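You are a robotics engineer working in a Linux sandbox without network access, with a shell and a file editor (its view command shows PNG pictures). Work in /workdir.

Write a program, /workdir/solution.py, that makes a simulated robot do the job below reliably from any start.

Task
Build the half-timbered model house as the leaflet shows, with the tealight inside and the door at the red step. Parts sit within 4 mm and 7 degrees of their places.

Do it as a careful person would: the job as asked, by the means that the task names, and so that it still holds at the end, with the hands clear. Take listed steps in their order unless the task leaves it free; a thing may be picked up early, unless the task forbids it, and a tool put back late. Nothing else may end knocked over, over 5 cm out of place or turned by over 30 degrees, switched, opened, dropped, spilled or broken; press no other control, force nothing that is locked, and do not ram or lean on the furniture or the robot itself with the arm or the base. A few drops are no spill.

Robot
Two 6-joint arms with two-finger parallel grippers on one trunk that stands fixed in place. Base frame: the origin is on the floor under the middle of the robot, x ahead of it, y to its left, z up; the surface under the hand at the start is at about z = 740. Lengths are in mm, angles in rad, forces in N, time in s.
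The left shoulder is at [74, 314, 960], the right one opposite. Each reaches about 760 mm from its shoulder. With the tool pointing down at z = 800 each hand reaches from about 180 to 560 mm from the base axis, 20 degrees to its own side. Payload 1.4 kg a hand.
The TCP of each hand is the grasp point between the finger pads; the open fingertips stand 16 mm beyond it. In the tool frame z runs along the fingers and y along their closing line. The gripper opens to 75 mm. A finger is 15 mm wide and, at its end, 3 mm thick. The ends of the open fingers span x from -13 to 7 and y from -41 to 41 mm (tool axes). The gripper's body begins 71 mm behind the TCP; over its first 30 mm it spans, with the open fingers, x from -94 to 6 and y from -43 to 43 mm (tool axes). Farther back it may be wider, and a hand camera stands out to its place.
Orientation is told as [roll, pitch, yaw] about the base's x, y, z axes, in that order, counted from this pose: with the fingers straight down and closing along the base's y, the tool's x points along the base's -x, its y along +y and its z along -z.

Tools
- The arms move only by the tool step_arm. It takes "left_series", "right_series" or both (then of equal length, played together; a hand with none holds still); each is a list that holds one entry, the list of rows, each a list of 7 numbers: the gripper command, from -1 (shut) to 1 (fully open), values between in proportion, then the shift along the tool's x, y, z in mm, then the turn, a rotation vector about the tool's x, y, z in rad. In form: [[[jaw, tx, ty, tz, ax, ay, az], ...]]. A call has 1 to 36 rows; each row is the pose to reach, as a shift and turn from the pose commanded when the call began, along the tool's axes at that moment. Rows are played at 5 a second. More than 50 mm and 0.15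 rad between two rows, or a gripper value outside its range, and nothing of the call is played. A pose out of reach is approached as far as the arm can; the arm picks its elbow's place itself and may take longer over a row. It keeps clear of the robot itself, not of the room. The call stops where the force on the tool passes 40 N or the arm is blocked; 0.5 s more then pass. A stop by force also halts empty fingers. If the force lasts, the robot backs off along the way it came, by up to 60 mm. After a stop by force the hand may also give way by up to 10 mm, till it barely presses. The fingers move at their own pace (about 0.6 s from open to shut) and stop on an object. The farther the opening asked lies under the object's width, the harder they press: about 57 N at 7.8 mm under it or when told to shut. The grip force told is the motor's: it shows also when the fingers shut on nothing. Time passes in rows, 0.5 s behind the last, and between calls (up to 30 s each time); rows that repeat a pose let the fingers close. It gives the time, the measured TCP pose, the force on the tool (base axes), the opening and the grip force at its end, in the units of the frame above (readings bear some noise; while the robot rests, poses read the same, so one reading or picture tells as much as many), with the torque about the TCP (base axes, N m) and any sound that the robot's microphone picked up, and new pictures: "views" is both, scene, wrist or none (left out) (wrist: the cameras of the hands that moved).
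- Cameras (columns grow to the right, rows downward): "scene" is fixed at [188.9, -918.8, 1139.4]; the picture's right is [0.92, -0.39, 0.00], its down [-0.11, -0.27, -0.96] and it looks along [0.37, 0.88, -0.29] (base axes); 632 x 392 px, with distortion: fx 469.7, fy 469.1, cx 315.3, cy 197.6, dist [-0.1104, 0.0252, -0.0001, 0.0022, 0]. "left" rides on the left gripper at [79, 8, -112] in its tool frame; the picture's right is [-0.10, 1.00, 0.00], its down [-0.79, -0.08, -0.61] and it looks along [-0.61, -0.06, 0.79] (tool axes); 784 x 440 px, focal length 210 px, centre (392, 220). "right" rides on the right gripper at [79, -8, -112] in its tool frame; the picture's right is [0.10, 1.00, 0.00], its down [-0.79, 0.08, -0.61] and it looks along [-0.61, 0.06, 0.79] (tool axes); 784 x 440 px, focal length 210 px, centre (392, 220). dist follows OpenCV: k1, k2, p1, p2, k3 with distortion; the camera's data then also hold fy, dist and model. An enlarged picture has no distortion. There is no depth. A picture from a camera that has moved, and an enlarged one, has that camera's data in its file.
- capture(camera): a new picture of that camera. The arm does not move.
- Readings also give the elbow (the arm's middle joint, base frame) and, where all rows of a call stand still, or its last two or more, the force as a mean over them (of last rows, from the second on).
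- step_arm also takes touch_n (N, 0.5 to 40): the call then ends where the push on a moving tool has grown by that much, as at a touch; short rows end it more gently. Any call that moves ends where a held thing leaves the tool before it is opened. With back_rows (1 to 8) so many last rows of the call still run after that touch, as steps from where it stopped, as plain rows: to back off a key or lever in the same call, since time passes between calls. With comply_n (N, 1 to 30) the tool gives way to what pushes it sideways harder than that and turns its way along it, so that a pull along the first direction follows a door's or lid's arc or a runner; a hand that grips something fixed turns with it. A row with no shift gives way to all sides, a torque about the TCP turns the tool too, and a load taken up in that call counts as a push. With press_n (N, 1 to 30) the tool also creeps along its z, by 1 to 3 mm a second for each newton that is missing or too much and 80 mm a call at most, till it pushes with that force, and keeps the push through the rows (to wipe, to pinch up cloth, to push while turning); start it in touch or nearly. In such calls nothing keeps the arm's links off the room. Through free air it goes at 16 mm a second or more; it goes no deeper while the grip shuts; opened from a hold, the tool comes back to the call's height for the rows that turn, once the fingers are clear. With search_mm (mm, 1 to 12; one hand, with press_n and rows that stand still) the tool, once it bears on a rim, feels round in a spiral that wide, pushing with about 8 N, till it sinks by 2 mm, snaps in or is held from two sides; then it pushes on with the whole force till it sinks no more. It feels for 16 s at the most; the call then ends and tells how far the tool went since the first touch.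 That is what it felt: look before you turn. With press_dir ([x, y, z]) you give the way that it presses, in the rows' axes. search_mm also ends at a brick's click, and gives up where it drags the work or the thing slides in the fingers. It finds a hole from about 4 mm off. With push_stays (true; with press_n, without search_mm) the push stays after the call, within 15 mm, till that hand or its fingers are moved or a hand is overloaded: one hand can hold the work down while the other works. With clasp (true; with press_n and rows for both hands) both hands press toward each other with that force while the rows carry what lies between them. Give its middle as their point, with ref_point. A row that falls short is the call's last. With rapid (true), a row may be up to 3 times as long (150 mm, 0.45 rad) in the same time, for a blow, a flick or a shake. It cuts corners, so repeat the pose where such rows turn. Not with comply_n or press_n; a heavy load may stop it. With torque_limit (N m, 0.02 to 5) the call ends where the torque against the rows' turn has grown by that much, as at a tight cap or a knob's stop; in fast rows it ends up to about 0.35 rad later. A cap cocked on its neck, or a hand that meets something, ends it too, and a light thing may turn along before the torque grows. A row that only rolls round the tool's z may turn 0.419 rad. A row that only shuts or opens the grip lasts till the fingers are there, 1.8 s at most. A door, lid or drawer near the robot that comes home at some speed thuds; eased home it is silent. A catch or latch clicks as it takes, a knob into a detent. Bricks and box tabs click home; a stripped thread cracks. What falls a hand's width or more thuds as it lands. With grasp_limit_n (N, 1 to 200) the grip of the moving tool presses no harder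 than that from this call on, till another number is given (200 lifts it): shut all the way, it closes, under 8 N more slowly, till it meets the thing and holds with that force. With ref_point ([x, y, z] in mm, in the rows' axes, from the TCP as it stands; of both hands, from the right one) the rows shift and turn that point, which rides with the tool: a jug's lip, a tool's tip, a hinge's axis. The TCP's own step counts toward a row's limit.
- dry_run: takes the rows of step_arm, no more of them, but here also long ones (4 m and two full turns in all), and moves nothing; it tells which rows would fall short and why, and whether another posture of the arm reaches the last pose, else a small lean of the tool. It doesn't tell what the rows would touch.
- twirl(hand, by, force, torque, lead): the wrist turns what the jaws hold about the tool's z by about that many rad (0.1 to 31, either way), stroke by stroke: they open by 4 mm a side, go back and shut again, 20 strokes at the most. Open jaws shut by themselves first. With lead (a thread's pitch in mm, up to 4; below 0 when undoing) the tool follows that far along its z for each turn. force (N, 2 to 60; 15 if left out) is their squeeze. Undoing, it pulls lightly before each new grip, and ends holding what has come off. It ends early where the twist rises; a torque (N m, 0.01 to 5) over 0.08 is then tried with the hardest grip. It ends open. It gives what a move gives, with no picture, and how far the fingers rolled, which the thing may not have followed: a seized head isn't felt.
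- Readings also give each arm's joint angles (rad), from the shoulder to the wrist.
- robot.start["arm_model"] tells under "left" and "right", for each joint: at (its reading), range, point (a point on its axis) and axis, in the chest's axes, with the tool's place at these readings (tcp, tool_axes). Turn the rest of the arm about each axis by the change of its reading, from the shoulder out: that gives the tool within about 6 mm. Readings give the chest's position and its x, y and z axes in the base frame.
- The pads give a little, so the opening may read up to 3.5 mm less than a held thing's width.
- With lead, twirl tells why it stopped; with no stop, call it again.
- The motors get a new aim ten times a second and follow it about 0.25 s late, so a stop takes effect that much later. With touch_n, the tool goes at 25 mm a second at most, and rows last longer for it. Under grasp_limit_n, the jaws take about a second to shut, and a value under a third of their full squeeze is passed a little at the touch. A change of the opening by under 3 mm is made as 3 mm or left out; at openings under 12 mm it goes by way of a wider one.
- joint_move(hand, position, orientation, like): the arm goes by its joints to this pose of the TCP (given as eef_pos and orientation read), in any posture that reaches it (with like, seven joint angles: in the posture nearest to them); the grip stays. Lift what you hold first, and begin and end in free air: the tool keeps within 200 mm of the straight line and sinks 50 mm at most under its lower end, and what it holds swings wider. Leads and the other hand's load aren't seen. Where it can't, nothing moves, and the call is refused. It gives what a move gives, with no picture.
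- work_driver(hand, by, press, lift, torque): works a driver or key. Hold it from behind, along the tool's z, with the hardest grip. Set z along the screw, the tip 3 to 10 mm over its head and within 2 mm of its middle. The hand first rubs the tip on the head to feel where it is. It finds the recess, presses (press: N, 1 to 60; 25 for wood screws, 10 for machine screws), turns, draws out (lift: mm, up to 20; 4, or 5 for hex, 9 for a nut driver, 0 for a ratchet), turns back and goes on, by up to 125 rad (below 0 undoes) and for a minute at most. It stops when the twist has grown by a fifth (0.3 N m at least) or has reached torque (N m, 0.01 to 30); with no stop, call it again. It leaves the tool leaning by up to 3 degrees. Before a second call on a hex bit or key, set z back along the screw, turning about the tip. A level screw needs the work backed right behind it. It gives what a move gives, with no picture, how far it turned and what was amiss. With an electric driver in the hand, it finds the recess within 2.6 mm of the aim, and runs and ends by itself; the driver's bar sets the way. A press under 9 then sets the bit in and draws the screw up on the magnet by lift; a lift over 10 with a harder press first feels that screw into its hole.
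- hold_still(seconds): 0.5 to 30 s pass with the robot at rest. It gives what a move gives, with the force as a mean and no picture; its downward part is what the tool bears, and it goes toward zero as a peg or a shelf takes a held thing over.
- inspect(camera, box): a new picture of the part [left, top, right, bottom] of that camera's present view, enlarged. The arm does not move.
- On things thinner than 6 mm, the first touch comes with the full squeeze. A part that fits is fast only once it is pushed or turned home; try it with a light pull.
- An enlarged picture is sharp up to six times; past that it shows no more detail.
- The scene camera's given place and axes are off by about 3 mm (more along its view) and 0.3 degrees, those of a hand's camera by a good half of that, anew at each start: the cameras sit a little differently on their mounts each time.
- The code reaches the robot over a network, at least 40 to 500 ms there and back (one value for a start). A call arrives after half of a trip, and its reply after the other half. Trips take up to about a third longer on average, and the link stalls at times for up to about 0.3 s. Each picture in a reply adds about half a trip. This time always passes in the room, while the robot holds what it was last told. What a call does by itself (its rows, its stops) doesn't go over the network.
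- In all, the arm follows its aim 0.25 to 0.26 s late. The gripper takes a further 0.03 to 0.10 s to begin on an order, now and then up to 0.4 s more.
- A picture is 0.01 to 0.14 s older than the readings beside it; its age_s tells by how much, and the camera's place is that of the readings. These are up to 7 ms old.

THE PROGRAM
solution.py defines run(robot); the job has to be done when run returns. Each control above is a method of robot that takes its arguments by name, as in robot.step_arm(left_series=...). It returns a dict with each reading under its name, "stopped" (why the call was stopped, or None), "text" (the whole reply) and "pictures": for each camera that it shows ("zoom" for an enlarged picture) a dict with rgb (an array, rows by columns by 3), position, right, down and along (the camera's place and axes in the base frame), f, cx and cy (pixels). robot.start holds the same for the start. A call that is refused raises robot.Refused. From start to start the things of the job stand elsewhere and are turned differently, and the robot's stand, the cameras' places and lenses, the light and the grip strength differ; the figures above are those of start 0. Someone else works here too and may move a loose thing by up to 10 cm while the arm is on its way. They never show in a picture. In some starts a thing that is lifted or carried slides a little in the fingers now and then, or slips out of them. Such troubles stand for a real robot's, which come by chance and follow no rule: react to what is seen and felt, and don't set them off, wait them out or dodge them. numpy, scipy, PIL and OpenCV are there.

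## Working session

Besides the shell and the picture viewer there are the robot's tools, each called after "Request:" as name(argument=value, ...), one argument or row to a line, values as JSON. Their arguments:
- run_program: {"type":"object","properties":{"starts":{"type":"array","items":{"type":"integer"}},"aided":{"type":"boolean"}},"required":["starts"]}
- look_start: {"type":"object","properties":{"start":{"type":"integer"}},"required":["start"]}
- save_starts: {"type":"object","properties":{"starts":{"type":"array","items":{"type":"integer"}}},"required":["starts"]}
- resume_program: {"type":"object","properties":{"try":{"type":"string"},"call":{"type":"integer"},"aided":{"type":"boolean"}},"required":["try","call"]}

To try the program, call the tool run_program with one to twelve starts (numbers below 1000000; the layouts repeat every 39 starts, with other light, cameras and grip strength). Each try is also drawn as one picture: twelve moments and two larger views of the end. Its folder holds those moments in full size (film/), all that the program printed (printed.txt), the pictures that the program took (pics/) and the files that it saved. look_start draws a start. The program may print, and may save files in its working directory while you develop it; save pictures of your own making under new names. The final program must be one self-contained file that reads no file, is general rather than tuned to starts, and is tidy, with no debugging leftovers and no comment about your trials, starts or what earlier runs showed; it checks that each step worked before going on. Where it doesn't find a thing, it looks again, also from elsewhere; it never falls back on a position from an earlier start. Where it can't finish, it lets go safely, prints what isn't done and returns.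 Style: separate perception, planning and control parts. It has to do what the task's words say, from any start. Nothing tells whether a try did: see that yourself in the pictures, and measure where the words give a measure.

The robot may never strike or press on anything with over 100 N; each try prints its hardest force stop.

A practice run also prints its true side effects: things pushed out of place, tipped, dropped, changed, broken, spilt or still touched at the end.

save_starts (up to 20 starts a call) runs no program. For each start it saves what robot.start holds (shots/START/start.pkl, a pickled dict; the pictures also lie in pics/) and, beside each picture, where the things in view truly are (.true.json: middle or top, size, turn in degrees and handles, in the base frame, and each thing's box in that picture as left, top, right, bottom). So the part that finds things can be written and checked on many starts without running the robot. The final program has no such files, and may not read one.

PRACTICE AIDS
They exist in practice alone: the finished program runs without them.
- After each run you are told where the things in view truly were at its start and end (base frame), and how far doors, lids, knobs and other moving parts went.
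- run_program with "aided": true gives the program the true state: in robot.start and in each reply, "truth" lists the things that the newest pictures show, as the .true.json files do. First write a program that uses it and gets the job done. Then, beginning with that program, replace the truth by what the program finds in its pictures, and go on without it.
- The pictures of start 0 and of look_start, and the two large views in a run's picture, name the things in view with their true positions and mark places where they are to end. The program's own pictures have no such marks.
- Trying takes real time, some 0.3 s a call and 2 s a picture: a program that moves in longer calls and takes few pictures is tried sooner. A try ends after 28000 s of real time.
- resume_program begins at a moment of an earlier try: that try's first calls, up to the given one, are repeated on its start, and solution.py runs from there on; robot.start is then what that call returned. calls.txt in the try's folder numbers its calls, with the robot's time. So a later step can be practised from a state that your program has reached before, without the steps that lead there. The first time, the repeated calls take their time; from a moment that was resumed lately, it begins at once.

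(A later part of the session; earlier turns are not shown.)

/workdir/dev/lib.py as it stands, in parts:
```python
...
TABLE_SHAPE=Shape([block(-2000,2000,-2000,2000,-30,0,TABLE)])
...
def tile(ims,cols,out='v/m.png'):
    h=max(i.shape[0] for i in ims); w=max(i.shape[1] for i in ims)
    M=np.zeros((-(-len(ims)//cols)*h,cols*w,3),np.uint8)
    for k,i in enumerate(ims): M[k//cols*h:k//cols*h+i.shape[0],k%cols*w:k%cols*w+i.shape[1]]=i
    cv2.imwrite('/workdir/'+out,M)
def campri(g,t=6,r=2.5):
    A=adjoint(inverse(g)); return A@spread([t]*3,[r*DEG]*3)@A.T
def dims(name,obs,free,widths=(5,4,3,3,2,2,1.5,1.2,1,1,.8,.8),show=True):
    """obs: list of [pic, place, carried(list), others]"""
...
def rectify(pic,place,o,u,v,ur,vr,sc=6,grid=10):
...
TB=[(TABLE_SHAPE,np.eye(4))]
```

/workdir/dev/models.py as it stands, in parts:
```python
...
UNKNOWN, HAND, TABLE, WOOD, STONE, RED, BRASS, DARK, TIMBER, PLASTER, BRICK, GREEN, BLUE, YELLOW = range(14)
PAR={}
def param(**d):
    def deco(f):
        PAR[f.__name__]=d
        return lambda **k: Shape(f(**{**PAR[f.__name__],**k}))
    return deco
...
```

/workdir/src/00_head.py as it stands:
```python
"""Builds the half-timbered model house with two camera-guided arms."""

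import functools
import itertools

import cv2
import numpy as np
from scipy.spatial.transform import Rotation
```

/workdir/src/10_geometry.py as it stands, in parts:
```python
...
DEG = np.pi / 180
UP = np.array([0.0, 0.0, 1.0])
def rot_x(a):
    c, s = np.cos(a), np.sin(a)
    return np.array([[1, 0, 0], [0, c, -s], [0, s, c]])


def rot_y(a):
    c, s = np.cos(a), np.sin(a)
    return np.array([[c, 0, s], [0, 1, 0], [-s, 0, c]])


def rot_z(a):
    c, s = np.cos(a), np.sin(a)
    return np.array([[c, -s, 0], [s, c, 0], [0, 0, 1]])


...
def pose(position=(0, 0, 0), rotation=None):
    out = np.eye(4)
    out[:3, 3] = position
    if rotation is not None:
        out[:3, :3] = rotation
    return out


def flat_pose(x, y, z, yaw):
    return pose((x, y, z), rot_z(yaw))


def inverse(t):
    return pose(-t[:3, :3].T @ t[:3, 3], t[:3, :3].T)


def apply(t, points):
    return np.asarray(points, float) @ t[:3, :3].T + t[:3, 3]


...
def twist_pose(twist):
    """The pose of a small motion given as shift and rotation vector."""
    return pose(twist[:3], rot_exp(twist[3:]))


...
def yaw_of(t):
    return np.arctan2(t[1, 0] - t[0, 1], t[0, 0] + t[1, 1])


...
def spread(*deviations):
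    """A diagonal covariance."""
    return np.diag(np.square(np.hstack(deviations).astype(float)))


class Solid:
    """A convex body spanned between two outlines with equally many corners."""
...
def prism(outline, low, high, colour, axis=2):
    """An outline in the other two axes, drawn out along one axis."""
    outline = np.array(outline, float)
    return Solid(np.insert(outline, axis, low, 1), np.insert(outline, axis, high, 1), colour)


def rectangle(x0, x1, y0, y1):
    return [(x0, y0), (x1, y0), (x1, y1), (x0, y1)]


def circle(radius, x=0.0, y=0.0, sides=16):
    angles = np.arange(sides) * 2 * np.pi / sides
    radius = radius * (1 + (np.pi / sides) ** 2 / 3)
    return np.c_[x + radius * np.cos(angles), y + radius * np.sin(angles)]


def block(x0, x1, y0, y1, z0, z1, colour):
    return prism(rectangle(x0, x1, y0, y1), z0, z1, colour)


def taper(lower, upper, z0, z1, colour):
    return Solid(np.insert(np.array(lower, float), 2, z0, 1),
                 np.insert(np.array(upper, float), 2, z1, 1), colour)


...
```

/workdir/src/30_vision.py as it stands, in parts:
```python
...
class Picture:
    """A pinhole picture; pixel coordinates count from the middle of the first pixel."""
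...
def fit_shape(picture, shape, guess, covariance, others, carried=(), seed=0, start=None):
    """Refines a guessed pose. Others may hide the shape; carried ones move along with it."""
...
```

Request:
run_program(
  starts=[0,1,2],
)

```text
start 0: the program crashed; ended at 20 s after 4 calls; force stops 0; side effects: none; picture: runs/009_start0/film.png
truly, at the start (base frame, mm): house plinth middle [392.0, 59.0, 754.0], turned 152.0 degrees; electric tealight middle [650.0, 225.0, 756.0], turned -153.0 degrees; corner post middle [348.0, 504.0, 803.0], turned 2.0 degrees; corner post middle [400.0, 505.0, 803.0], turned -88.0 degrees; corner post middle [452.0, 507.0, 803.0], turned 2.0 degrees; corner post middle [350.0, 452.0, 803.0], turned -88.0 degrees; wall post middle [402.0, 453.0, 797.0], turned 2.0 degrees; wall post middle [454.0, 455.0, 797.0], turned -88.0 degrees; door panel middle [422.0, 366.0, 783.0], turned -100.0 degrees; window panel middle [404.0, 260.0, 783.0], turned -100.0 degrees; plaster panel middle [468.0, 359.0, 783.0], turned -100.0 degrees; plaster panel middle [450.0, 252.0, 783.0], turned -100.0 degrees; brick panel middle [513.0, 351.0, 783.0], turned -100.0 degrees; brick panel middle [495.0, 245.0, 783.0], turned -100.0 degrees; timber frame middle [444.0, -175.0, 747.0], turned -105.0 degrees; house gable middle [415.0, -346.0, 777.0], turned 125.0 degrees
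truly, at the end (base frame, mm): house plinth middle [392.0, 59.0, 754.0], turned 152.0 degrees; electric tealight middle [650.0, 225.0, 756.0], turned -153.0 degrees; corner post middle [348.0, 504.0, 803.0], turned 2.0 degrees; corner post middle [400.0, 505.0, 803.0], turned -88.0 degrees; corner post middle [452.0, 507.0, 803.0], turned 2.0 degrees; corner post middle [350.0, 452.0, 803.0], turned -88.0 degrees; wall post middle [402.0, 453.0, 797.0], turned 2.0 degrees; wall post middle [454.0, 455.0, 797.0], turned -88.0 degrees; door panel middle [422.0, 366.0, 783.0], turned -100.0 degrees; window panel middle [404.0, 260.0, 783.0], turned -100.0 degrees; plaster panel middle [468.0, 359.0, 783.0], turned -100.0 degrees; plaster panel middle [450.0, 252.0, 783.0], turned -100.0 degrees; brick panel middle [513.0, 351.0, 783.0], turned -100.0 degrees; brick panel middle [495.0, 245.0, 783.0], turned -100.0 degrees; timber frame middle [444.0, -175.0, 747.0], turned -105.0 degrees; house gable middle [415.0, -346.0, 777.0], turned 125.0 degrees
begin 4290.334110021591 2 /workdir/runs/009_start0
hold 19.31 10.7; step 15.39 18.5; step1 2.38 19.5; Traceback (most recent call last):
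  File "<frozen runpy>", line 203, in _run_module_as_main
  File "<frozen runpy>", line 88, in _run_code
  File "solution.py", line 9, in run
    for i in range(2): T('cap',lambda:robot.capture(camera='right'))
                       ~^^^^^^^^^^^^^^^^^^^^^^^^^^^^^^^^^^^^^^^^^^^^
  File "solution.py", line 4, in T
    t=time.time(); r=f(); print(n,round(time.time()-t,2),r['time_s'],end='; ')
                                                         ~^^^^^^^^^^
KeyError: 'time_s'

start 1: the program crashed; ended at 20 s after 4 calls; force stops 0; side effects: none; picture: runs/009_start1/film.png
truly, at the start (base frame, mm): house plinth middle [468.0, 72.0, 754.0], turned -84.0 degrees; electric tealight middle [673.0, 76.0, 756.0], turned -119.0 degrees; corner post middle [361.0, 526.0, 803.0], turned -1.0 degrees; corner post middle [413.0, 525.0, 803.0], turned -91.0 degrees; corner post middle [465.0, 525.0, 803.0], turned -1.0 degrees; corner post middle [360.0, 474.0, 803.0], turned -91.0 degrees; wall post middle [412.0, 473.0, 797.0], turned -1.0 degrees; wall post middle [464.0, 473.0, 797.0], turned -91.0 degrees; door panel middle [373.0, 369.0, 783.0], turned -96.0 degrees; window panel middle [363.0, 262.0, 783.0], turned -96.0 degrees; plaster panel middle [419.0, 365.0, 783.0], turned -96.0 degrees; plaster panel middle [408.0, 257.0, 783.0], turned -96.0 degrees; brick panel middle [465.0, 360.0, 783.0], turned -96.0 degrees; brick panel middle [454.0, 253.0, 783.0], turned -96.0 degrees; timber frame middle [268.0, -121.0, 747.0], turned -6.0 degrees; house gable middle [387.0, -313.0, 777.0], turned 90.0 degrees
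truly, at the end (base frame, mm): house plinth middle [468.0, 72.0, 754.0], turned -84.0 degrees; electric tealight middle [673.0, 76.0, 756.0], turned -119.0 degrees; corner post middle [361.0, 526.0, 803.0], turned -1.0 degrees; corner post middle [413.0, 525.0, 803.0], turned -91.0 degrees; corner post middle [465.0, 525.0, 803.0], turned -1.0 degrees; corner post middle [360.0, 474.0, 803.0], turned -91.0 degrees; wall post middle [412.0, 473.0, 797.0], turned -1.0 degrees; wall post middle [464.0, 473.0, 797.0], turned -91.0 degrees; door panel middle [373.0, 369.0, 783.0], turned -96.0 degrees; window panel middle [363.0, 262.0, 783.0], turned -96.0 degrees; plaster panel middle [419.0, 365.0, 783.0], turned -96.0 degrees; plaster panel middle [408.0, 257.0, 783.0], turned -96.0 degrees; brick panel middle [465.0, 360.0, 783.0], turned -96.0 degrees; brick panel middle [454.0, 253.0, 783.0], turned -96.0 degrees; timber frame middle [268.0, -121.0, 747.0], turned -6.0 degrees; house gable middle [387.0, -313.0, 777.0], turned 90.0 degrees
begin 4290.833350896835 2 /workdir/runs/009_start1
hold 18.62 10.7; step 15.29 18.4; step1 2.04 19.3; Traceback (most recent call last):
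  File "<frozen runpy>", line 203, in _run_module_as_main
  File "<frozen runpy>", line 88, in _run_code
  File "solution.py", line 9, in run
    for i in range(2): T('cap',lambda:robot.capture(camera='right'))
                       ~^^^^^^^^^^^^^^^^^^^^^^^^^^^^^^^^^^^^^^^^^^^^
  File "solution.py", line 4, in T
    t=time.time(); r=f(); print(n,round(time.time()-t,2),r['time_s'],end='; ')
                                                         ~^^^^^^^^^^
KeyError: 'time_s'

start 2: the program crashed; ended at 19 s after 4 calls; force stops 0; side effects: none; picture: runs/009_start2/film.png
truly, at the start (base frame, mm): house plinth middle [451.0, 59.0, 754.0], turned -31.0 degrees; electric tealight middle [651.0, 208.0, 756.0], turned -125.0 degrees; corner post middle [443.0, 518.0, 803.0], turned -3.0 degrees; corner post middle [495.0, 515.0, 803.0], turned -93.0 degrees; corner post middle [547.0, 513.0, 803.0], turned -3.0 degrees; corner post middle [440.0, 466.0, 803.0], turned -93.0 degrees; wall post middle [492.0, 463.0, 797.0], turned -3.0 degrees; wall post middle [544.0, 461.0, 797.0], turned -93.0 degrees; door panel middle [455.0, 362.0, 783.0], turned -86.0 degrees; window panel middle [462.0, 254.0, 783.0], turned -86.0 degrees; plaster panel middle [501.0, 365.0, 783.0], turned -86.0 degrees; plaster panel middle [508.0, 257.0, 783.0], turned -86.0 degrees; brick panel middle [547.0, 368.0, 783.0], turned -86.0 degrees; brick panel middle [554.0, 260.0, 783.0], turned -86.0 degrees; timber frame middle [477.0, -200.0, 747.0], turned -126.0 degrees; house gable middle [435.0, -397.0, 777.0], turned -106.0 degrees
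truly, at the end (base frame, mm): house plinth middle [451.0, 59.0, 754.0], turned -31.0 degrees; electric tealight middle [651.0, 208.0, 756.0], turned -125.0 degrees; corner post middle [443.0, 518.0, 803.0], turned -3.0 degrees; corner post middle [495.0, 515.0, 803.0], turned -93.0 degrees; corner post middle [547.0, 513.0, 803.0], turned -3.0 degrees; corner post middle [440.0, 466.0, 803.0], turned -93.0 degrees; wall post middle [492.0, 463.0, 797.0], turned -3.0 degrees; wall post middle [544.0, 461.0, 797.0], turned -93.0 degrees; door panel middle [455.0, 362.0, 783.0], turned -86.0 degrees; window panel middle [462.0, 254.0, 783.0], turned -86.0 degrees; plaster panel middle [501.0, 365.0, 783.0], turned -86.0 degrees; plaster panel middle [508.0, 257.0, 783.0], turned -86.0 degrees; brick panel middle [547.0, 368.0, 783.0], turned -86.0 degrees; brick panel middle [554.0, 260.0, 783.0], turned -86.0 degrees; timber frame middle [477.0, -200.0, 747.0], turned -126.0 degrees; house gable middle [435.0, -397.0, 777.0], turned -106.0 degrees
begin 4290.328533411026 2 /workdir/runs/009_start2
hold 19.36 10.6; step 14.39 18.2; step1 1.85 19.0; Traceback (most recent call last):
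  File "<frozen runpy>", line 203, in _run_module_as_main
  File "<frozen runpy>", line 88, in _run_code
  File "solution.py", line 9, in run
    for i in range(2): T('cap',lambda:robot.capture(camera='right'))
                       ~^^^^^^^^^^^^^^^^^^^^^^^^^^^^^^^^^^^^^^^^^^^^
  File "solution.py", line 4, in T
    t=time.time(); r=f(); print(n,round(time.time()-t,2),r['time_s'],end='; ')
                                                         ~^^^^^^^^^^
KeyError: 'time_s'
```

```bash
cd /workdir
cat >> dev/models.py <<'E'
def moved(S,T):
    n=[len(s.corners)//2 for s in S]
    return [Solid(apply(T,s.corners[:k]),apply(T,s.corners[k:]),s.colour) for s,k in zip(S,n)]
def post_solids(corner,a,H,gw,gd,r,top,ch,chz):
    c=a-gd
    if corner: S=[block(-a,c,-a,c,0,H,TIMBER),block(c,a,-a,-gw,0,H,TIMBER),block(-a,-gw,c,a,0,H,TIMBER),block(gw,a,gw,a,0,H,TIMBER)]
    else: S=[block(-c,c,-gw,gw,0,H,TIMBER),block(-a,a,gw,a,0,H,TIMBER),block(-a,a,-a,-gw,0,H,TIMBER)]
    return S+[prism(circle(r),H,H+top-chz,WOOD),taper(circle(r),circle(r-ch),H+top-chz,H+top,WOOD)]
ORI=[0,-1,0,-1,0,-1]
@param(X=76,Y=50,Z=18,px=52,py=26,a=10,H=78,gw=3.6,gd=5,r=4,t1=24,t2=12,ch=1.3,chz=2)
def postrack(X,Y,Z,px,py,a,H,gw,gd,r,t1,t2,ch,chz):
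    S=[block(-X,X,-Y,Y,0,Z,WOOD)]
    for k,(x,y) in enumerate([(-px,py),(0,py),(px,py),(-px,-py),(0,-py),(px,-py)]):
        S+=moved(post_solids(k<4,a,H,gw,gd,r,t1 if k<4 else t2,ch,chz),flat_pose(x,y,Z,ORI[k]*np.pi/2))
    return S
@param(X=108,Y=62,Z=18,px=54,py=46,w1=31,w2=38.5,t=3,top=81)
def panelrack(X,Y,Z,px,py,w1,w2,t,top):
    S=[block(-X,X,-Y,Y,0,Z,WOOD)]
    for x in(-px,px):
        for y,w,c in((-py,w1,PLASTER),(0,w1,PLASTER),(py,w2,BRICK)):
            S+=[block(x-w,x+w,y-t+.02,y+t-.02,4,top,WOOD),block(x-w+.02,x+w-.02,y-t,y+t,4,top-.02,c)]
    return S
E
cat > /tmp/t.py <<'E'
exec(open('dev/lib.py').read())
L=[l for r in('007','008') for l in pickle.load(open(f'runs/{r}_start0/log.pkl','rb')) if l['kind']=='pic' and l['tag'] in('posts','post1','panels')]
OB={'postrack':(postrack(),flat_pose(401,479.3,740,2*DEG)),'panelrack':(panelrack(),flat_pose(458.7,305.5,740,-100*DEG))}
O={}
for l in L:
    n='panelrack' if l['tag']=='panels' else 'postrack'
    pic=Picture(l['pic']); sh,T=OB[n]; W=inverse(pic.told); g=W@T
    f=max([fit_shape(pic,sh,g,campri(g,4,1),[(s,W@t) for k,(s,t) in OB.items() if k!=n],carried=TB,seed=s) for s in range(2)],key=lambda f:f.quality)
    O.setdefault(n,[]).append([pic,f.place,TB,[]]); print(n,round(f.quality,2),end=';')
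a=dims('postrack',O['postrack'],['X','Y','Z','H'],widths=(12,8,8,5,4,3,2))
a=dims('postrack',O['postrack'],[k for k in PAR['postrack'] if k not in('px',)])
b=dims('panelrack',O['panelrack'],['X','Y','Z'],widths=(12,8,8,5,4,3,2))
b=dims('panelrack',O['panelrack'],[k for k in PAR['panelrack'] if k not in('px',)])
tile([a[0],a[2],a[4],a[5],b[1],b[4]],2)
pickle.dump({k:[(o[0],o[1]) for o in v] for k,v in O.items()},open('/tmp/racks.pkl','wb'))
E
python3 /tmp/t.py | sed 's/np.float64//g'
```

```text
postrack 0.5;postrack 0.55;postrack 0.49;postrack 0.53;postrack 0.47;postrack 0.56;panelrack 0.62;panelrack 0.54;panelrack 0.72;panelrack 0.54;postrack 0.6;postrack 0.53;postrack 0.54;panelrack 0.63;panelrack 0.57;panelrack 0.61;postrack X=75.08(0.06), Y=48.09(0.05), Z=16.11(0.22), H=77.87(0.18) match [(0.57), (0.53), (0.44), (0.45), (0.59), (0.52), (0.62), (0.46), (0.48)]
postrack X=75.06(0.08), Y=48.08(0.06), Z=16.23(0.22), py=25.99(0.02), a=9.90(0.02), H=77.85(0.20), gw=3.60(0.05), gd=3.76(0.10), r=3.84(0.03), t1=23.17(0.15), t2=11.22(0.21), ch=-0.05(0.06), chz=10.98(0.30) match [(0.6), (0.5), (0.42), (0.46), (0.6), (0.51), (0.62), (0.45), (0.47)]
panelrack X=100.02(0.10), Y=59.86(0.07), Z=19.08(0.25) match [(0.66), (0.73), (0.69), (0.57), (0.64), (0.67), (0.58)]
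panelrack X=100.24(0.12), Y=60.26(0.09), Z=16.93(0.37), py=46.04(0.06), w1=30.86(0.06), w2=38.52(0.07), t=3.06(0.03), top=80.53(0.23) match [(0.7), (0.66), (0.67), (0.54), (0.63), (0.65), (0.58)]
```

View /workdir/v/m.png

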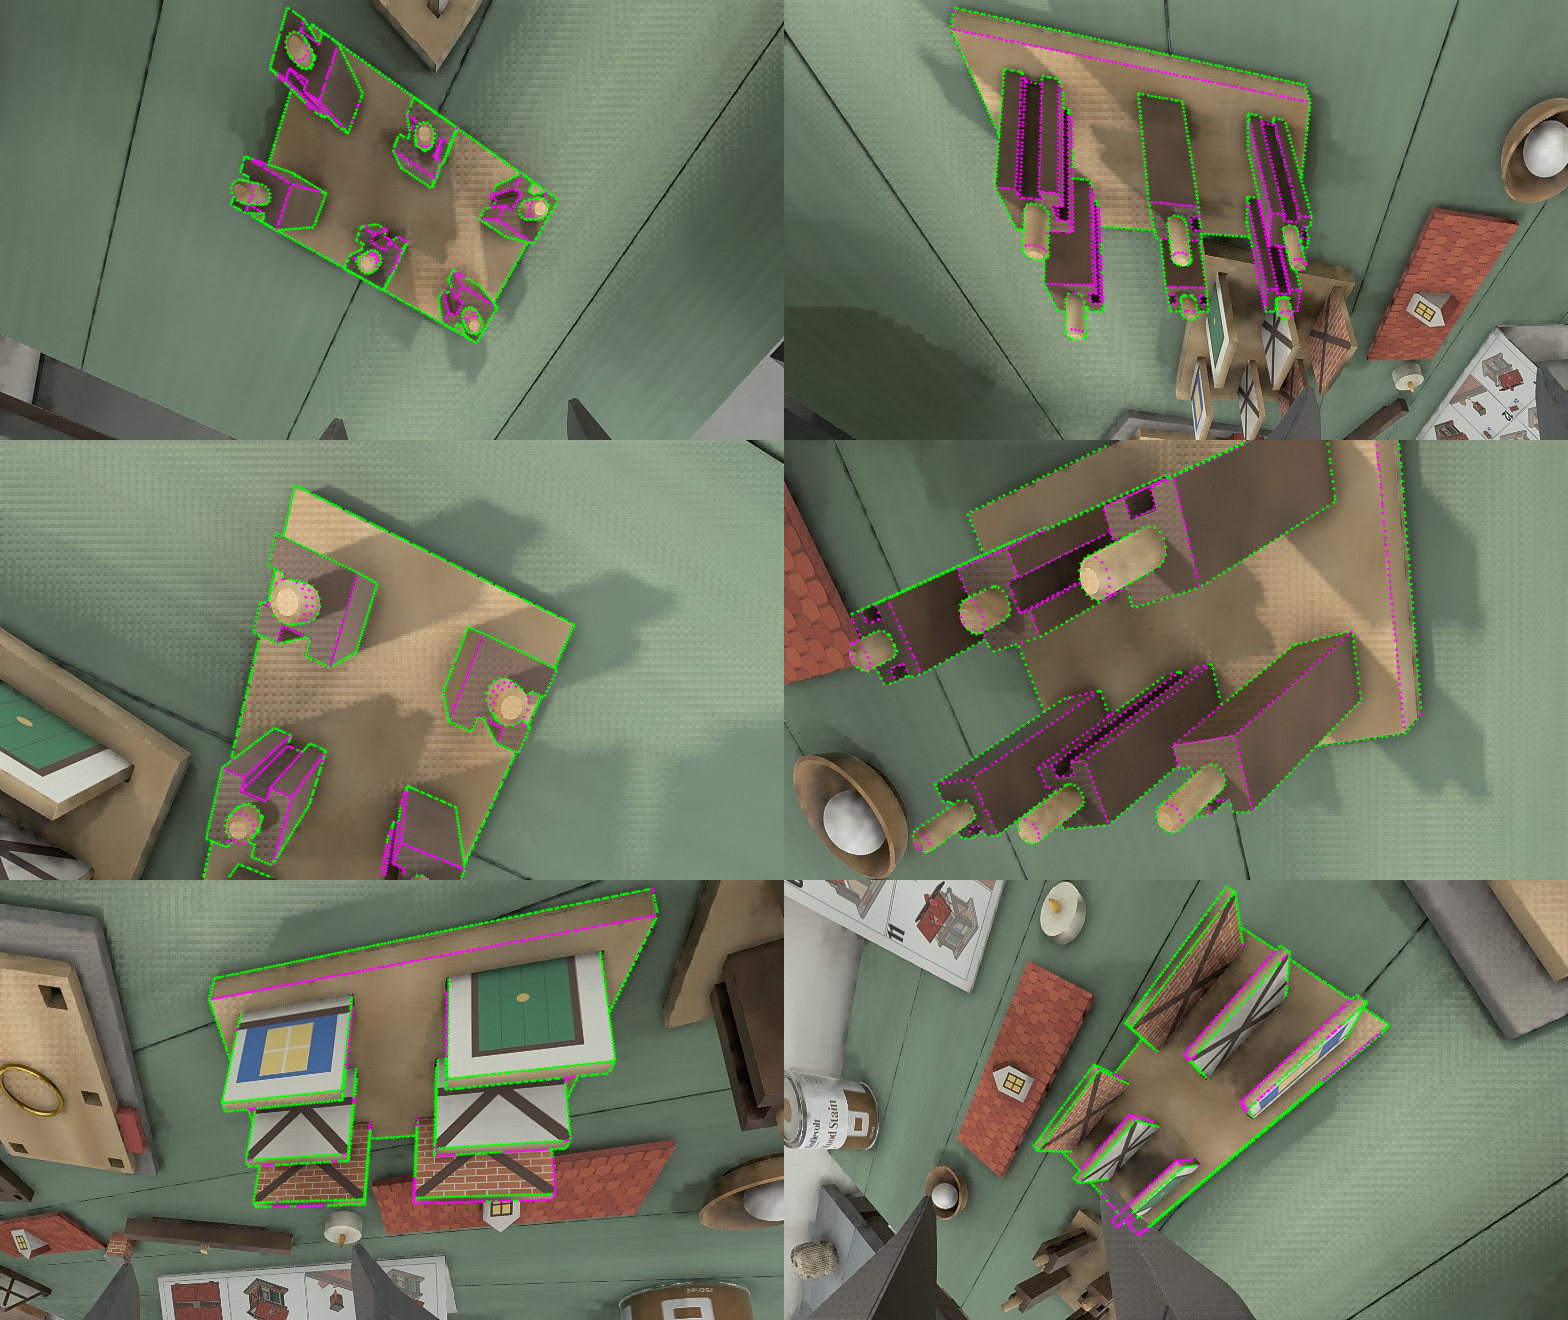

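```bash
cd /workdir; cat >> dev/lib.py <<'E'
def frames(q,sg):
    O=[];A=[]
    R=rot_z(sg*q[0]); p=np.array([60,-300.*sg,960]); O.append(p);A.append(UP*sg); p=p+R@[20,0,0]
    O.append(p);A.append(R[:,1]); R=R@rot_y(q[1]); p=p+R@[0,0,264]
    O.append(p);A.append(R[:,1]); R=R@rot_y(q[2]); p=p+R@[-60,0,245]
    O.append(p);A.append(R[:,1]); R=R@rot_y(q[3]+.0058); p=p+R@[0,0,73.5]
    O.append(p);A.append(R[:,0]*sg); R=R@rot_x(sg*(q[4]-np.pi/2)); O.append(p);A.append(R[:,2]*sg); R=R@rot_z(sg*q[5])
    return np.array(O),np.array(A),pose(p+R@[44,0,166.8],R)
CAL0={'right':np.array([1.35,-4.28,5.44,-3.71,1.62,-0.64,1.7,-2.7,1.9,2.92,0.97,-0.21,-1.91,-0.2,0.02,-0.02]),'left':np.array([-0.23,0.28,1.67,-0.42,-0.79,-0.58,-0.06,-1.57,1.53,-0.5,0.2,1.95,-4.64,0.03,-0.11,-0.09])}
def corr0(side,q):
    x=CAL0[side]; sg=1 if side=='right' else -1
    O,A,T=frames(q,sg); com=apply(T,[-44,0,-110])
    tq=np.array([np.cross(com-O[i],-UP)@A[i] for i in range(6)])/300
    return frames(q+x[:6]*DEG+np.r_[0,x[6:10],0]*tq*DEG,sg)[2]@inverse(T)
def cam0(l,pic):
    x=CAL0[l['side']]; return corr0(l['side'],l['q'])@pic.told@twist_pose(np.r_[x[10:13],x[13:16]*DEG])
E
cat > /tmp/t.py <<'E'
exec(open('dev/lib.py').read())
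L=[l for r in('007','008') for l in pickle.load(open(f'runs/{r}_start0/log.pkl','rb')) if l['kind'] in('pic','scene')]
ims=[]
G=lambda t:[l for l in L if l['tag']==t]
def R(l,*a,**k):
    pic=Picture(l['pic']); return rectify(pic,inverse(cam0(l,pic)),*a,**k)
r=G('roof')
ims.append(R(r[0],[0,0,750],[0,-1,0],[1,0,0],(80,310),(545,660),3.4))
ims.append(R(r[4],[560,0,0],[0,-1,0],[0,0,1],(80,310),(720,835),3.4))
ims.append(R(r[5],[0,-205,0],[1,0,0],[0,0,1],(540,670),(720,790),6))
ims.append(R(r[6],[0,-185,0],[1,0,0],[0,0,1],(540,670),(720,790),6))
r=G('ridge')
ims.append(R(r[0],[0,0,762],[0,-1,0],[1,0,0],(-190,40),(580,695),3.4))
ims.append((255*(r[3]['pic']['rgb'][...,::-1]/255.)**.5).astype('u1'))
g=G('g')
for l,o,u in((g[0],[0,0,0],[-1,0,0]),(g[1],[0,0,0],[0,1,0])):
    pic=Picture(l['pic']); T=inverse(pic.told)@corr0('right',l['q'])@pose(l['p'],l['R'])
    ims.append(rectify(pic,T,[0,-40,0] if u[0] else o,u,[0,0,-1],(-110,110),(-25,145),2.9))
tile(ims,2)
E
python3 /tmp/t.py | sed 's/np.float64//g'
```

```text
(no output)
```

View /workdir/v/m.png

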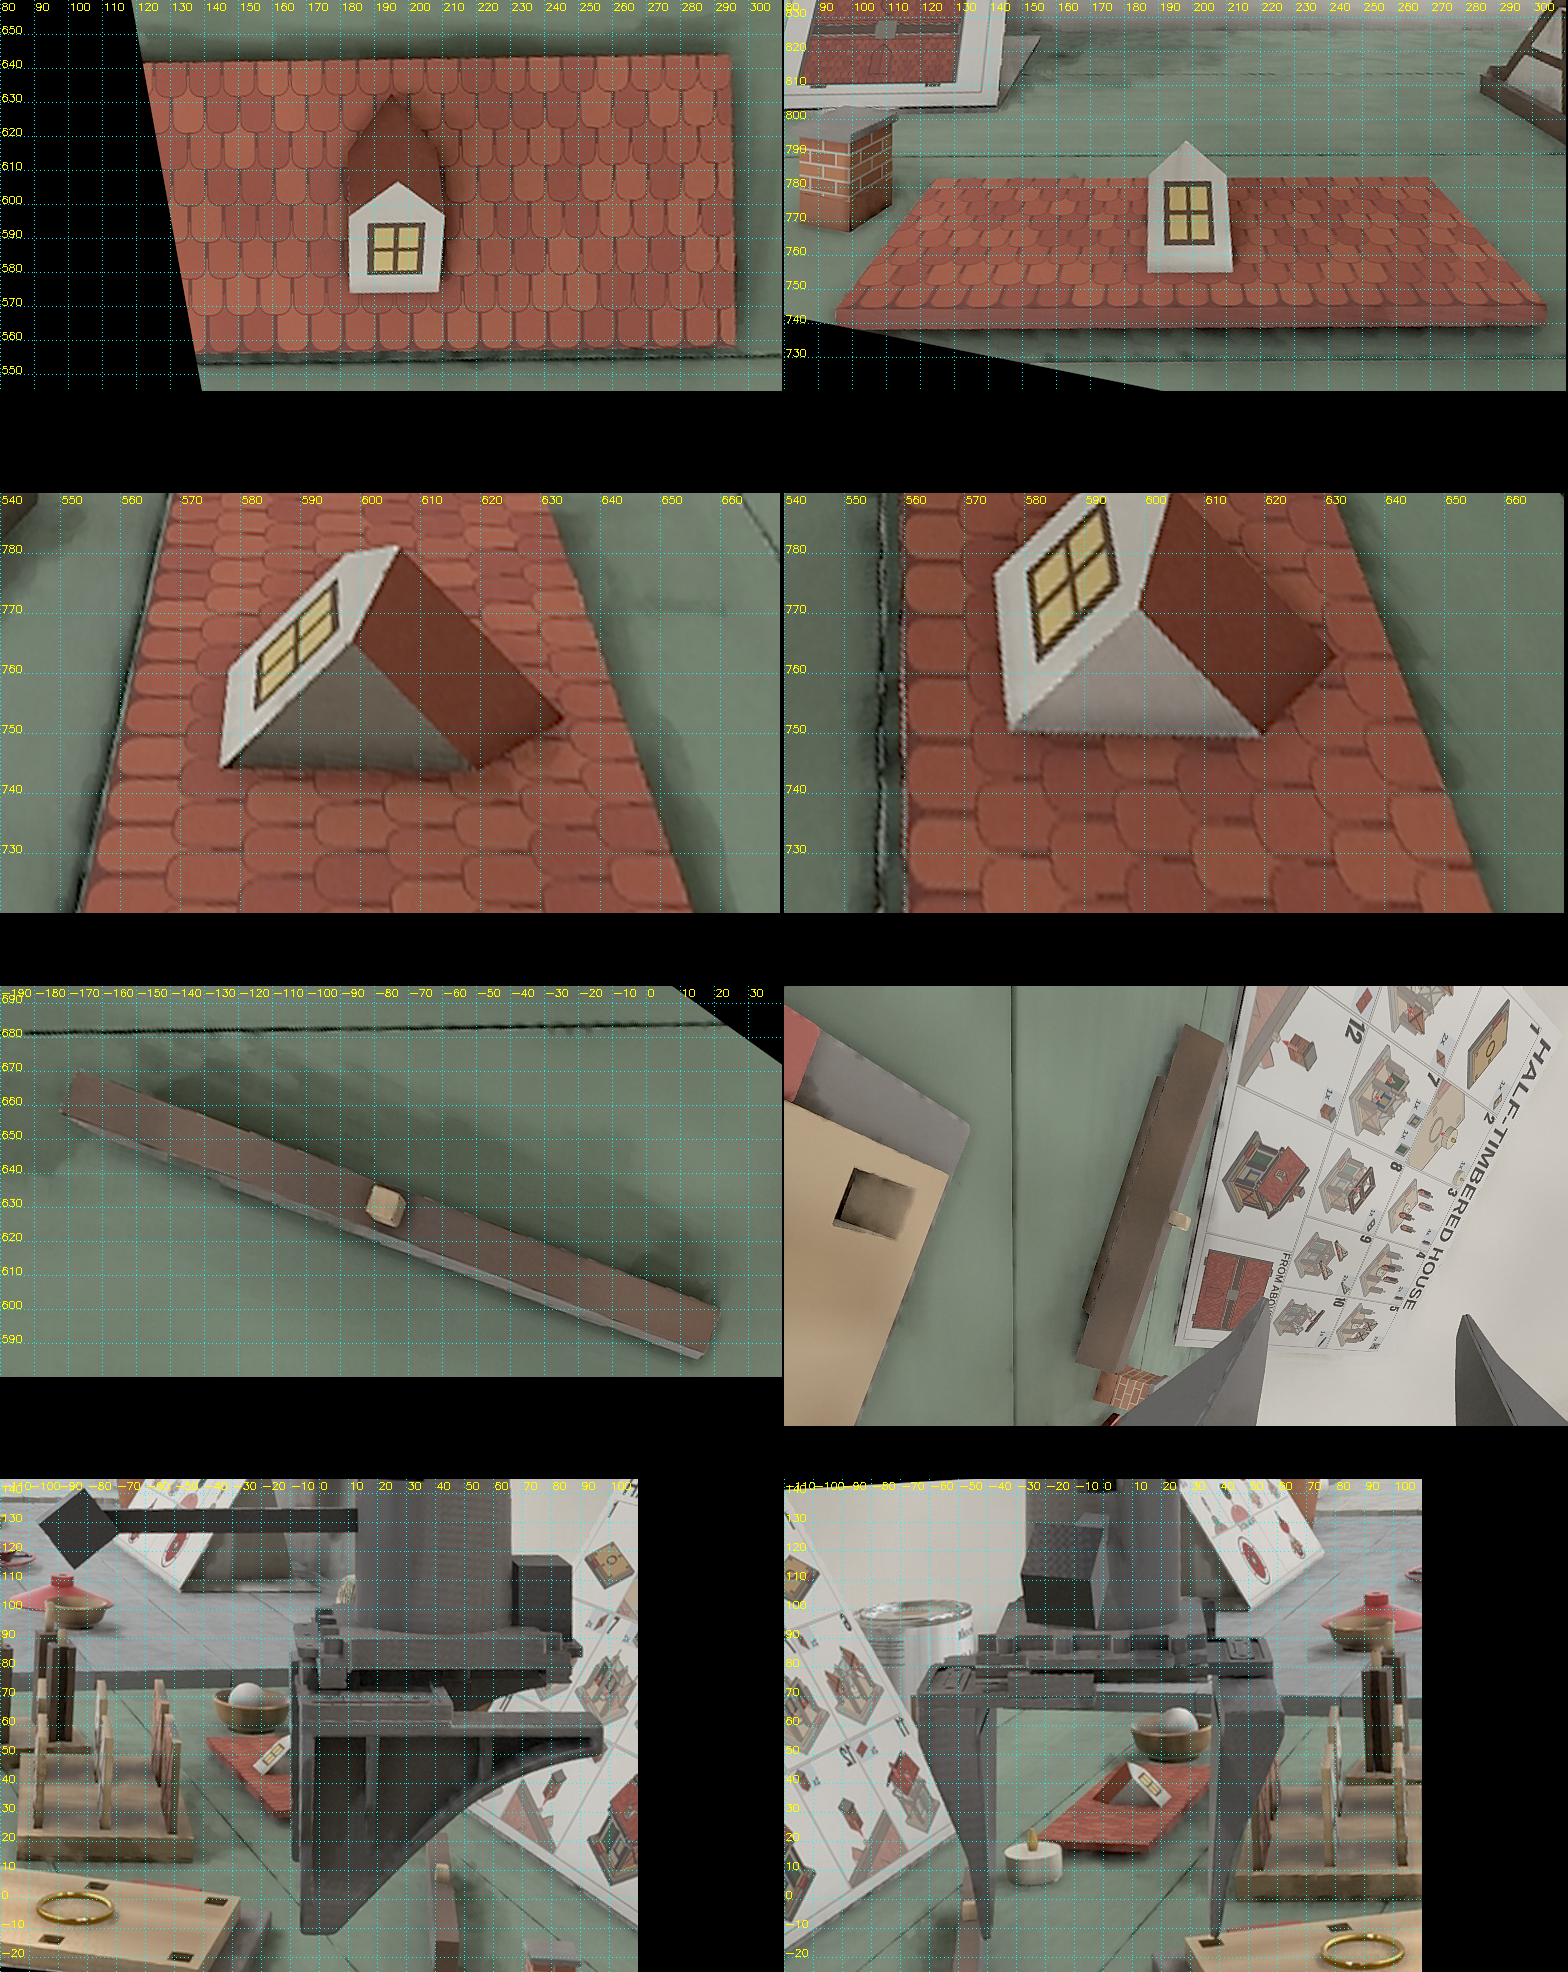

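```bash
cd /workdir; cat >> dev/models.py <<'E'
@param(X=100,Y=42.5,t=5,w=13,y0=-24.5,a=30,b=39,wx=7.5,w0=7,w1=27)
def roof(X,Y,t,w,y0,a,b,wx,w0,w1):
    k=np.sqrt(.5)
    def P(x,u,v=0): return (x,y0+k*(u+v),t+k*(u-v))
    S=[block(-X,X,-Y,Y,0,t,RED),prism([P(0,0)[1:],P(0,a)[1:],P(0,a,a)[1:]],-w,w,PLASTER,0)]
    S+=[Solid([P(-w,a,.05),P(w,a,.05),P(0,b,.05)],[P(-w,a,a),P(w,a,a),P(0,b,b)],RED)]
    S+=[Solid([P(-w,a),P(w,a),P(0,b)],[P(-w,a,.05),P(w,a,.05),P(0,b,.05)],PLASTER)]
    def pane(x,u0,u1,d,c): return Solid([P(-x,u0,-d),P(x,u0,-d),P(x,u1,-d),P(-x,u1,-d)],[P(-x,u0,.2),P(x,u0,.2),P(x,u1,.2),P(-x,u1,.2)],c)
    return S+[pane(wx,w0,w1,.02,TIMBER)]
@param(X=100,Y=7,H=14,kx=70,kx2=70,ky=7,kz=8,p=4.5,ph=8,pc=1.2,pz=10)
def ridge(X,Y,H,kx,kx2,ky,kz,p,ph,pc,pz):
    return [block(-X,X,-Y,Y,0,H,TIMBER),taper(rectangle(-kx2,kx2,-ky,ky),rectangle(-kx,kx,-ky,ky),-kz,0,TIMBER),block(-p,p,-p,p,H,H+ph,WOOD),taper(rectangle(-p,p,-p,p),rectangle(pc-p,p-pc,pc-p,p-pc),H+ph,H+pz,WOOD)]
@param(a=11,H=40,c=13,T=44)
def chimney(a,H,c,T): return [block(-a,a,-a,a,0,H,BRICK),block(-c,c,-c,c,H,T,STONE)]
@param(r=19,H=18,f0=2.8,f1=3.6,z1=23,f2=1,T=33)
def tealight(r,H,f0,f1,z1,f2,T): return [prism(circle(r,sides=32),0,H,PLASTER),taper(circle(f0,sides=12),circle(f1,sides=12),H,z1,BRASS),taper(circle(f1,sides=12),circle(f2,sides=12),z1,T,BRASS)]
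E
cat > /tmp/t.py <<'E'
exec(open('dev/lib.py').read())
L=[l for r in('007','008') for l in pickle.load(open(f'runs/{r}_start0/log.pkl','rb')) if l['kind'] in('pic',)]
OB={'roof':(flat_pose(600,-195,745,-89*DEG),['X']),'ridge':(flat_pose(628,76,748,70*DEG),['X']),'chimney':(flat_pose(620,-60,740,20*DEG),[]),'tealight':(flat_pose(650,225,740,0),['r'])}
out=[]
for n,(T,fix) in OB.items():
    O=[]; sh=globals()[n](); tb=[(TABLE_SHAPE,pose((0,0,740-T[2,3])))]
    for l in L:
        if l['tag']!=n and not(n=='chimney' and l['tag']=='roof' and len(O)<0): continue
        pic=Picture(l['pic']); c=cam0(l,pic)
        if n=='chimney':
            f=max([fit_shape(pic,sh,g,campri(g,2,.3)+spread(8,8,.1,.001,.001,.2),[],carried=tb,seed=1) for yaw in (0,22,45,67) for dx in(-10,10) for dy in (-10,10) for g in [inverse(c)@flat_pose(625+dx,-65+dy,740,yaw*DEG)]],key=lambda f:f.quality)
        else:
            g=inverse(c)@T; f=fit_shape(pic,sh,g,campri(g,2,.4)+spread(1,1,1,.001,.001,.02),[],carried=tb)
        w=c@f.place; print(n,round(f.quality,2),w[:3,3].round(1),round(yaw_of(w)/DEG,1),end='; '); O.append([pic,f.place,tb,[],spread([1,1,.3],[.002,.002,.02]),c])
    print()
    ims=dims(n,O,[k for k in PAR[n] if k not in fix]); print([(o[5]@o[1])[:3,3].round(1) for o in O]); out+=[ims[1],ims[-1]] if n in('roof','ridge') else [ims[-1]]
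tile(out,2)
E
python3 /tmp/t.py | sed 's/np.float64//g;s/array//g'
```

```text
roof 0.79 [ 599.5 -195.   749.3] -89.2; roof 0.82 [ 595.7 -196.3  746.7] -89.2; roof 0.77 [ 599.3 -194.1  749.1] -89.3; roof 0.81 [ 597.5 -200.8  747.4] -89.5; roof 0.77 [ 592.6 -199.4  745.4] -89.5; roof 0.74 [ 602.4 -201.   745.2] -89.5; roof 0.82 [ 602.2 -193.   750.5] -89.1; 
roof Y=42.78(0.04), t=5.95(0.09), w=13.10(0.06), y0=-25.58(0.08), a=29.54(0.13), b=41.92(0.21), wx=7.81(0.08), w0=7.68(0.14), w1=27.42(0.15) match [(0.73), (0.69), (0.67), (0.78), (0.66), (0.65), (0.74)]
[([ 599.7, -195.1,  747.1]), ([ 596.6, -196.3,  745.5]), ([ 599.6, -194.7,  747. ]), ([ 597.8, -200.1,  745.4]), ([ 593.7, -199.4,  744.3]), ([ 602.6, -199.4,  743.2]), ([ 602.6, -194.4,  748. ])]
ridge 0.76 [630.7  72.4 738.3] 69.5; ridge 0.51 [627.2  71.5 751.2] 69.4; ridge 0.53 [632.8  72.1 751.2] 69.4; ridge 0.61 [625.8  69.  744.6] 69.1; ridge 0.47 [633.9  71.7 749.3] 70.6; 
ridge Y=6.67(0.05), H=21.61(0.12), kx=71.44(0.50), kx2=67.75(0.37), ky=6.00(0.18), kz=5.83(0.19), p=3.84(0.10), ph=9.91(0.30), pc=-0.48(0.21), pz=8.66(0.71) match [(0.67), (0.52), (0.44), (0.5), (0.5)]
[([629.9,  73.8, 744.2]), ([625.4,  72.1, 744.8]), ([632.6,  70.7, 745.4]), ([625.2,  69. , 742.2]), ([631.5,  73.3, 743.4])]
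chimney 0.72 [634.5 -62.8 746.3] -16.5; chimney 0.44 [620.6 -69.3 745.6] -16.6; 
chimney a=11.22(0.04), H=38.86(0.21), c=13.13(0.06), T=41.58(0.22) match [(0.72), (0.49)]
[([634.6, -62.6, 747.6]), ([623.7, -68. , 743.9])]
tealight 0.77 [650.1 223.4 739.8] 0.2; tealight 0.75 [650.1 227.  739.6] -1.7; 
tealight H=17.43(0.12), f0=2.93(0.14), f1=3.87(0.08), z1=22.54(0.34), f2=1.11(0.16), T=32.08(0.34) match [(0.64), (0.68)]
[([650. , 223.4, 740.5]), ([649.1, 227.4, 740.8])]
```

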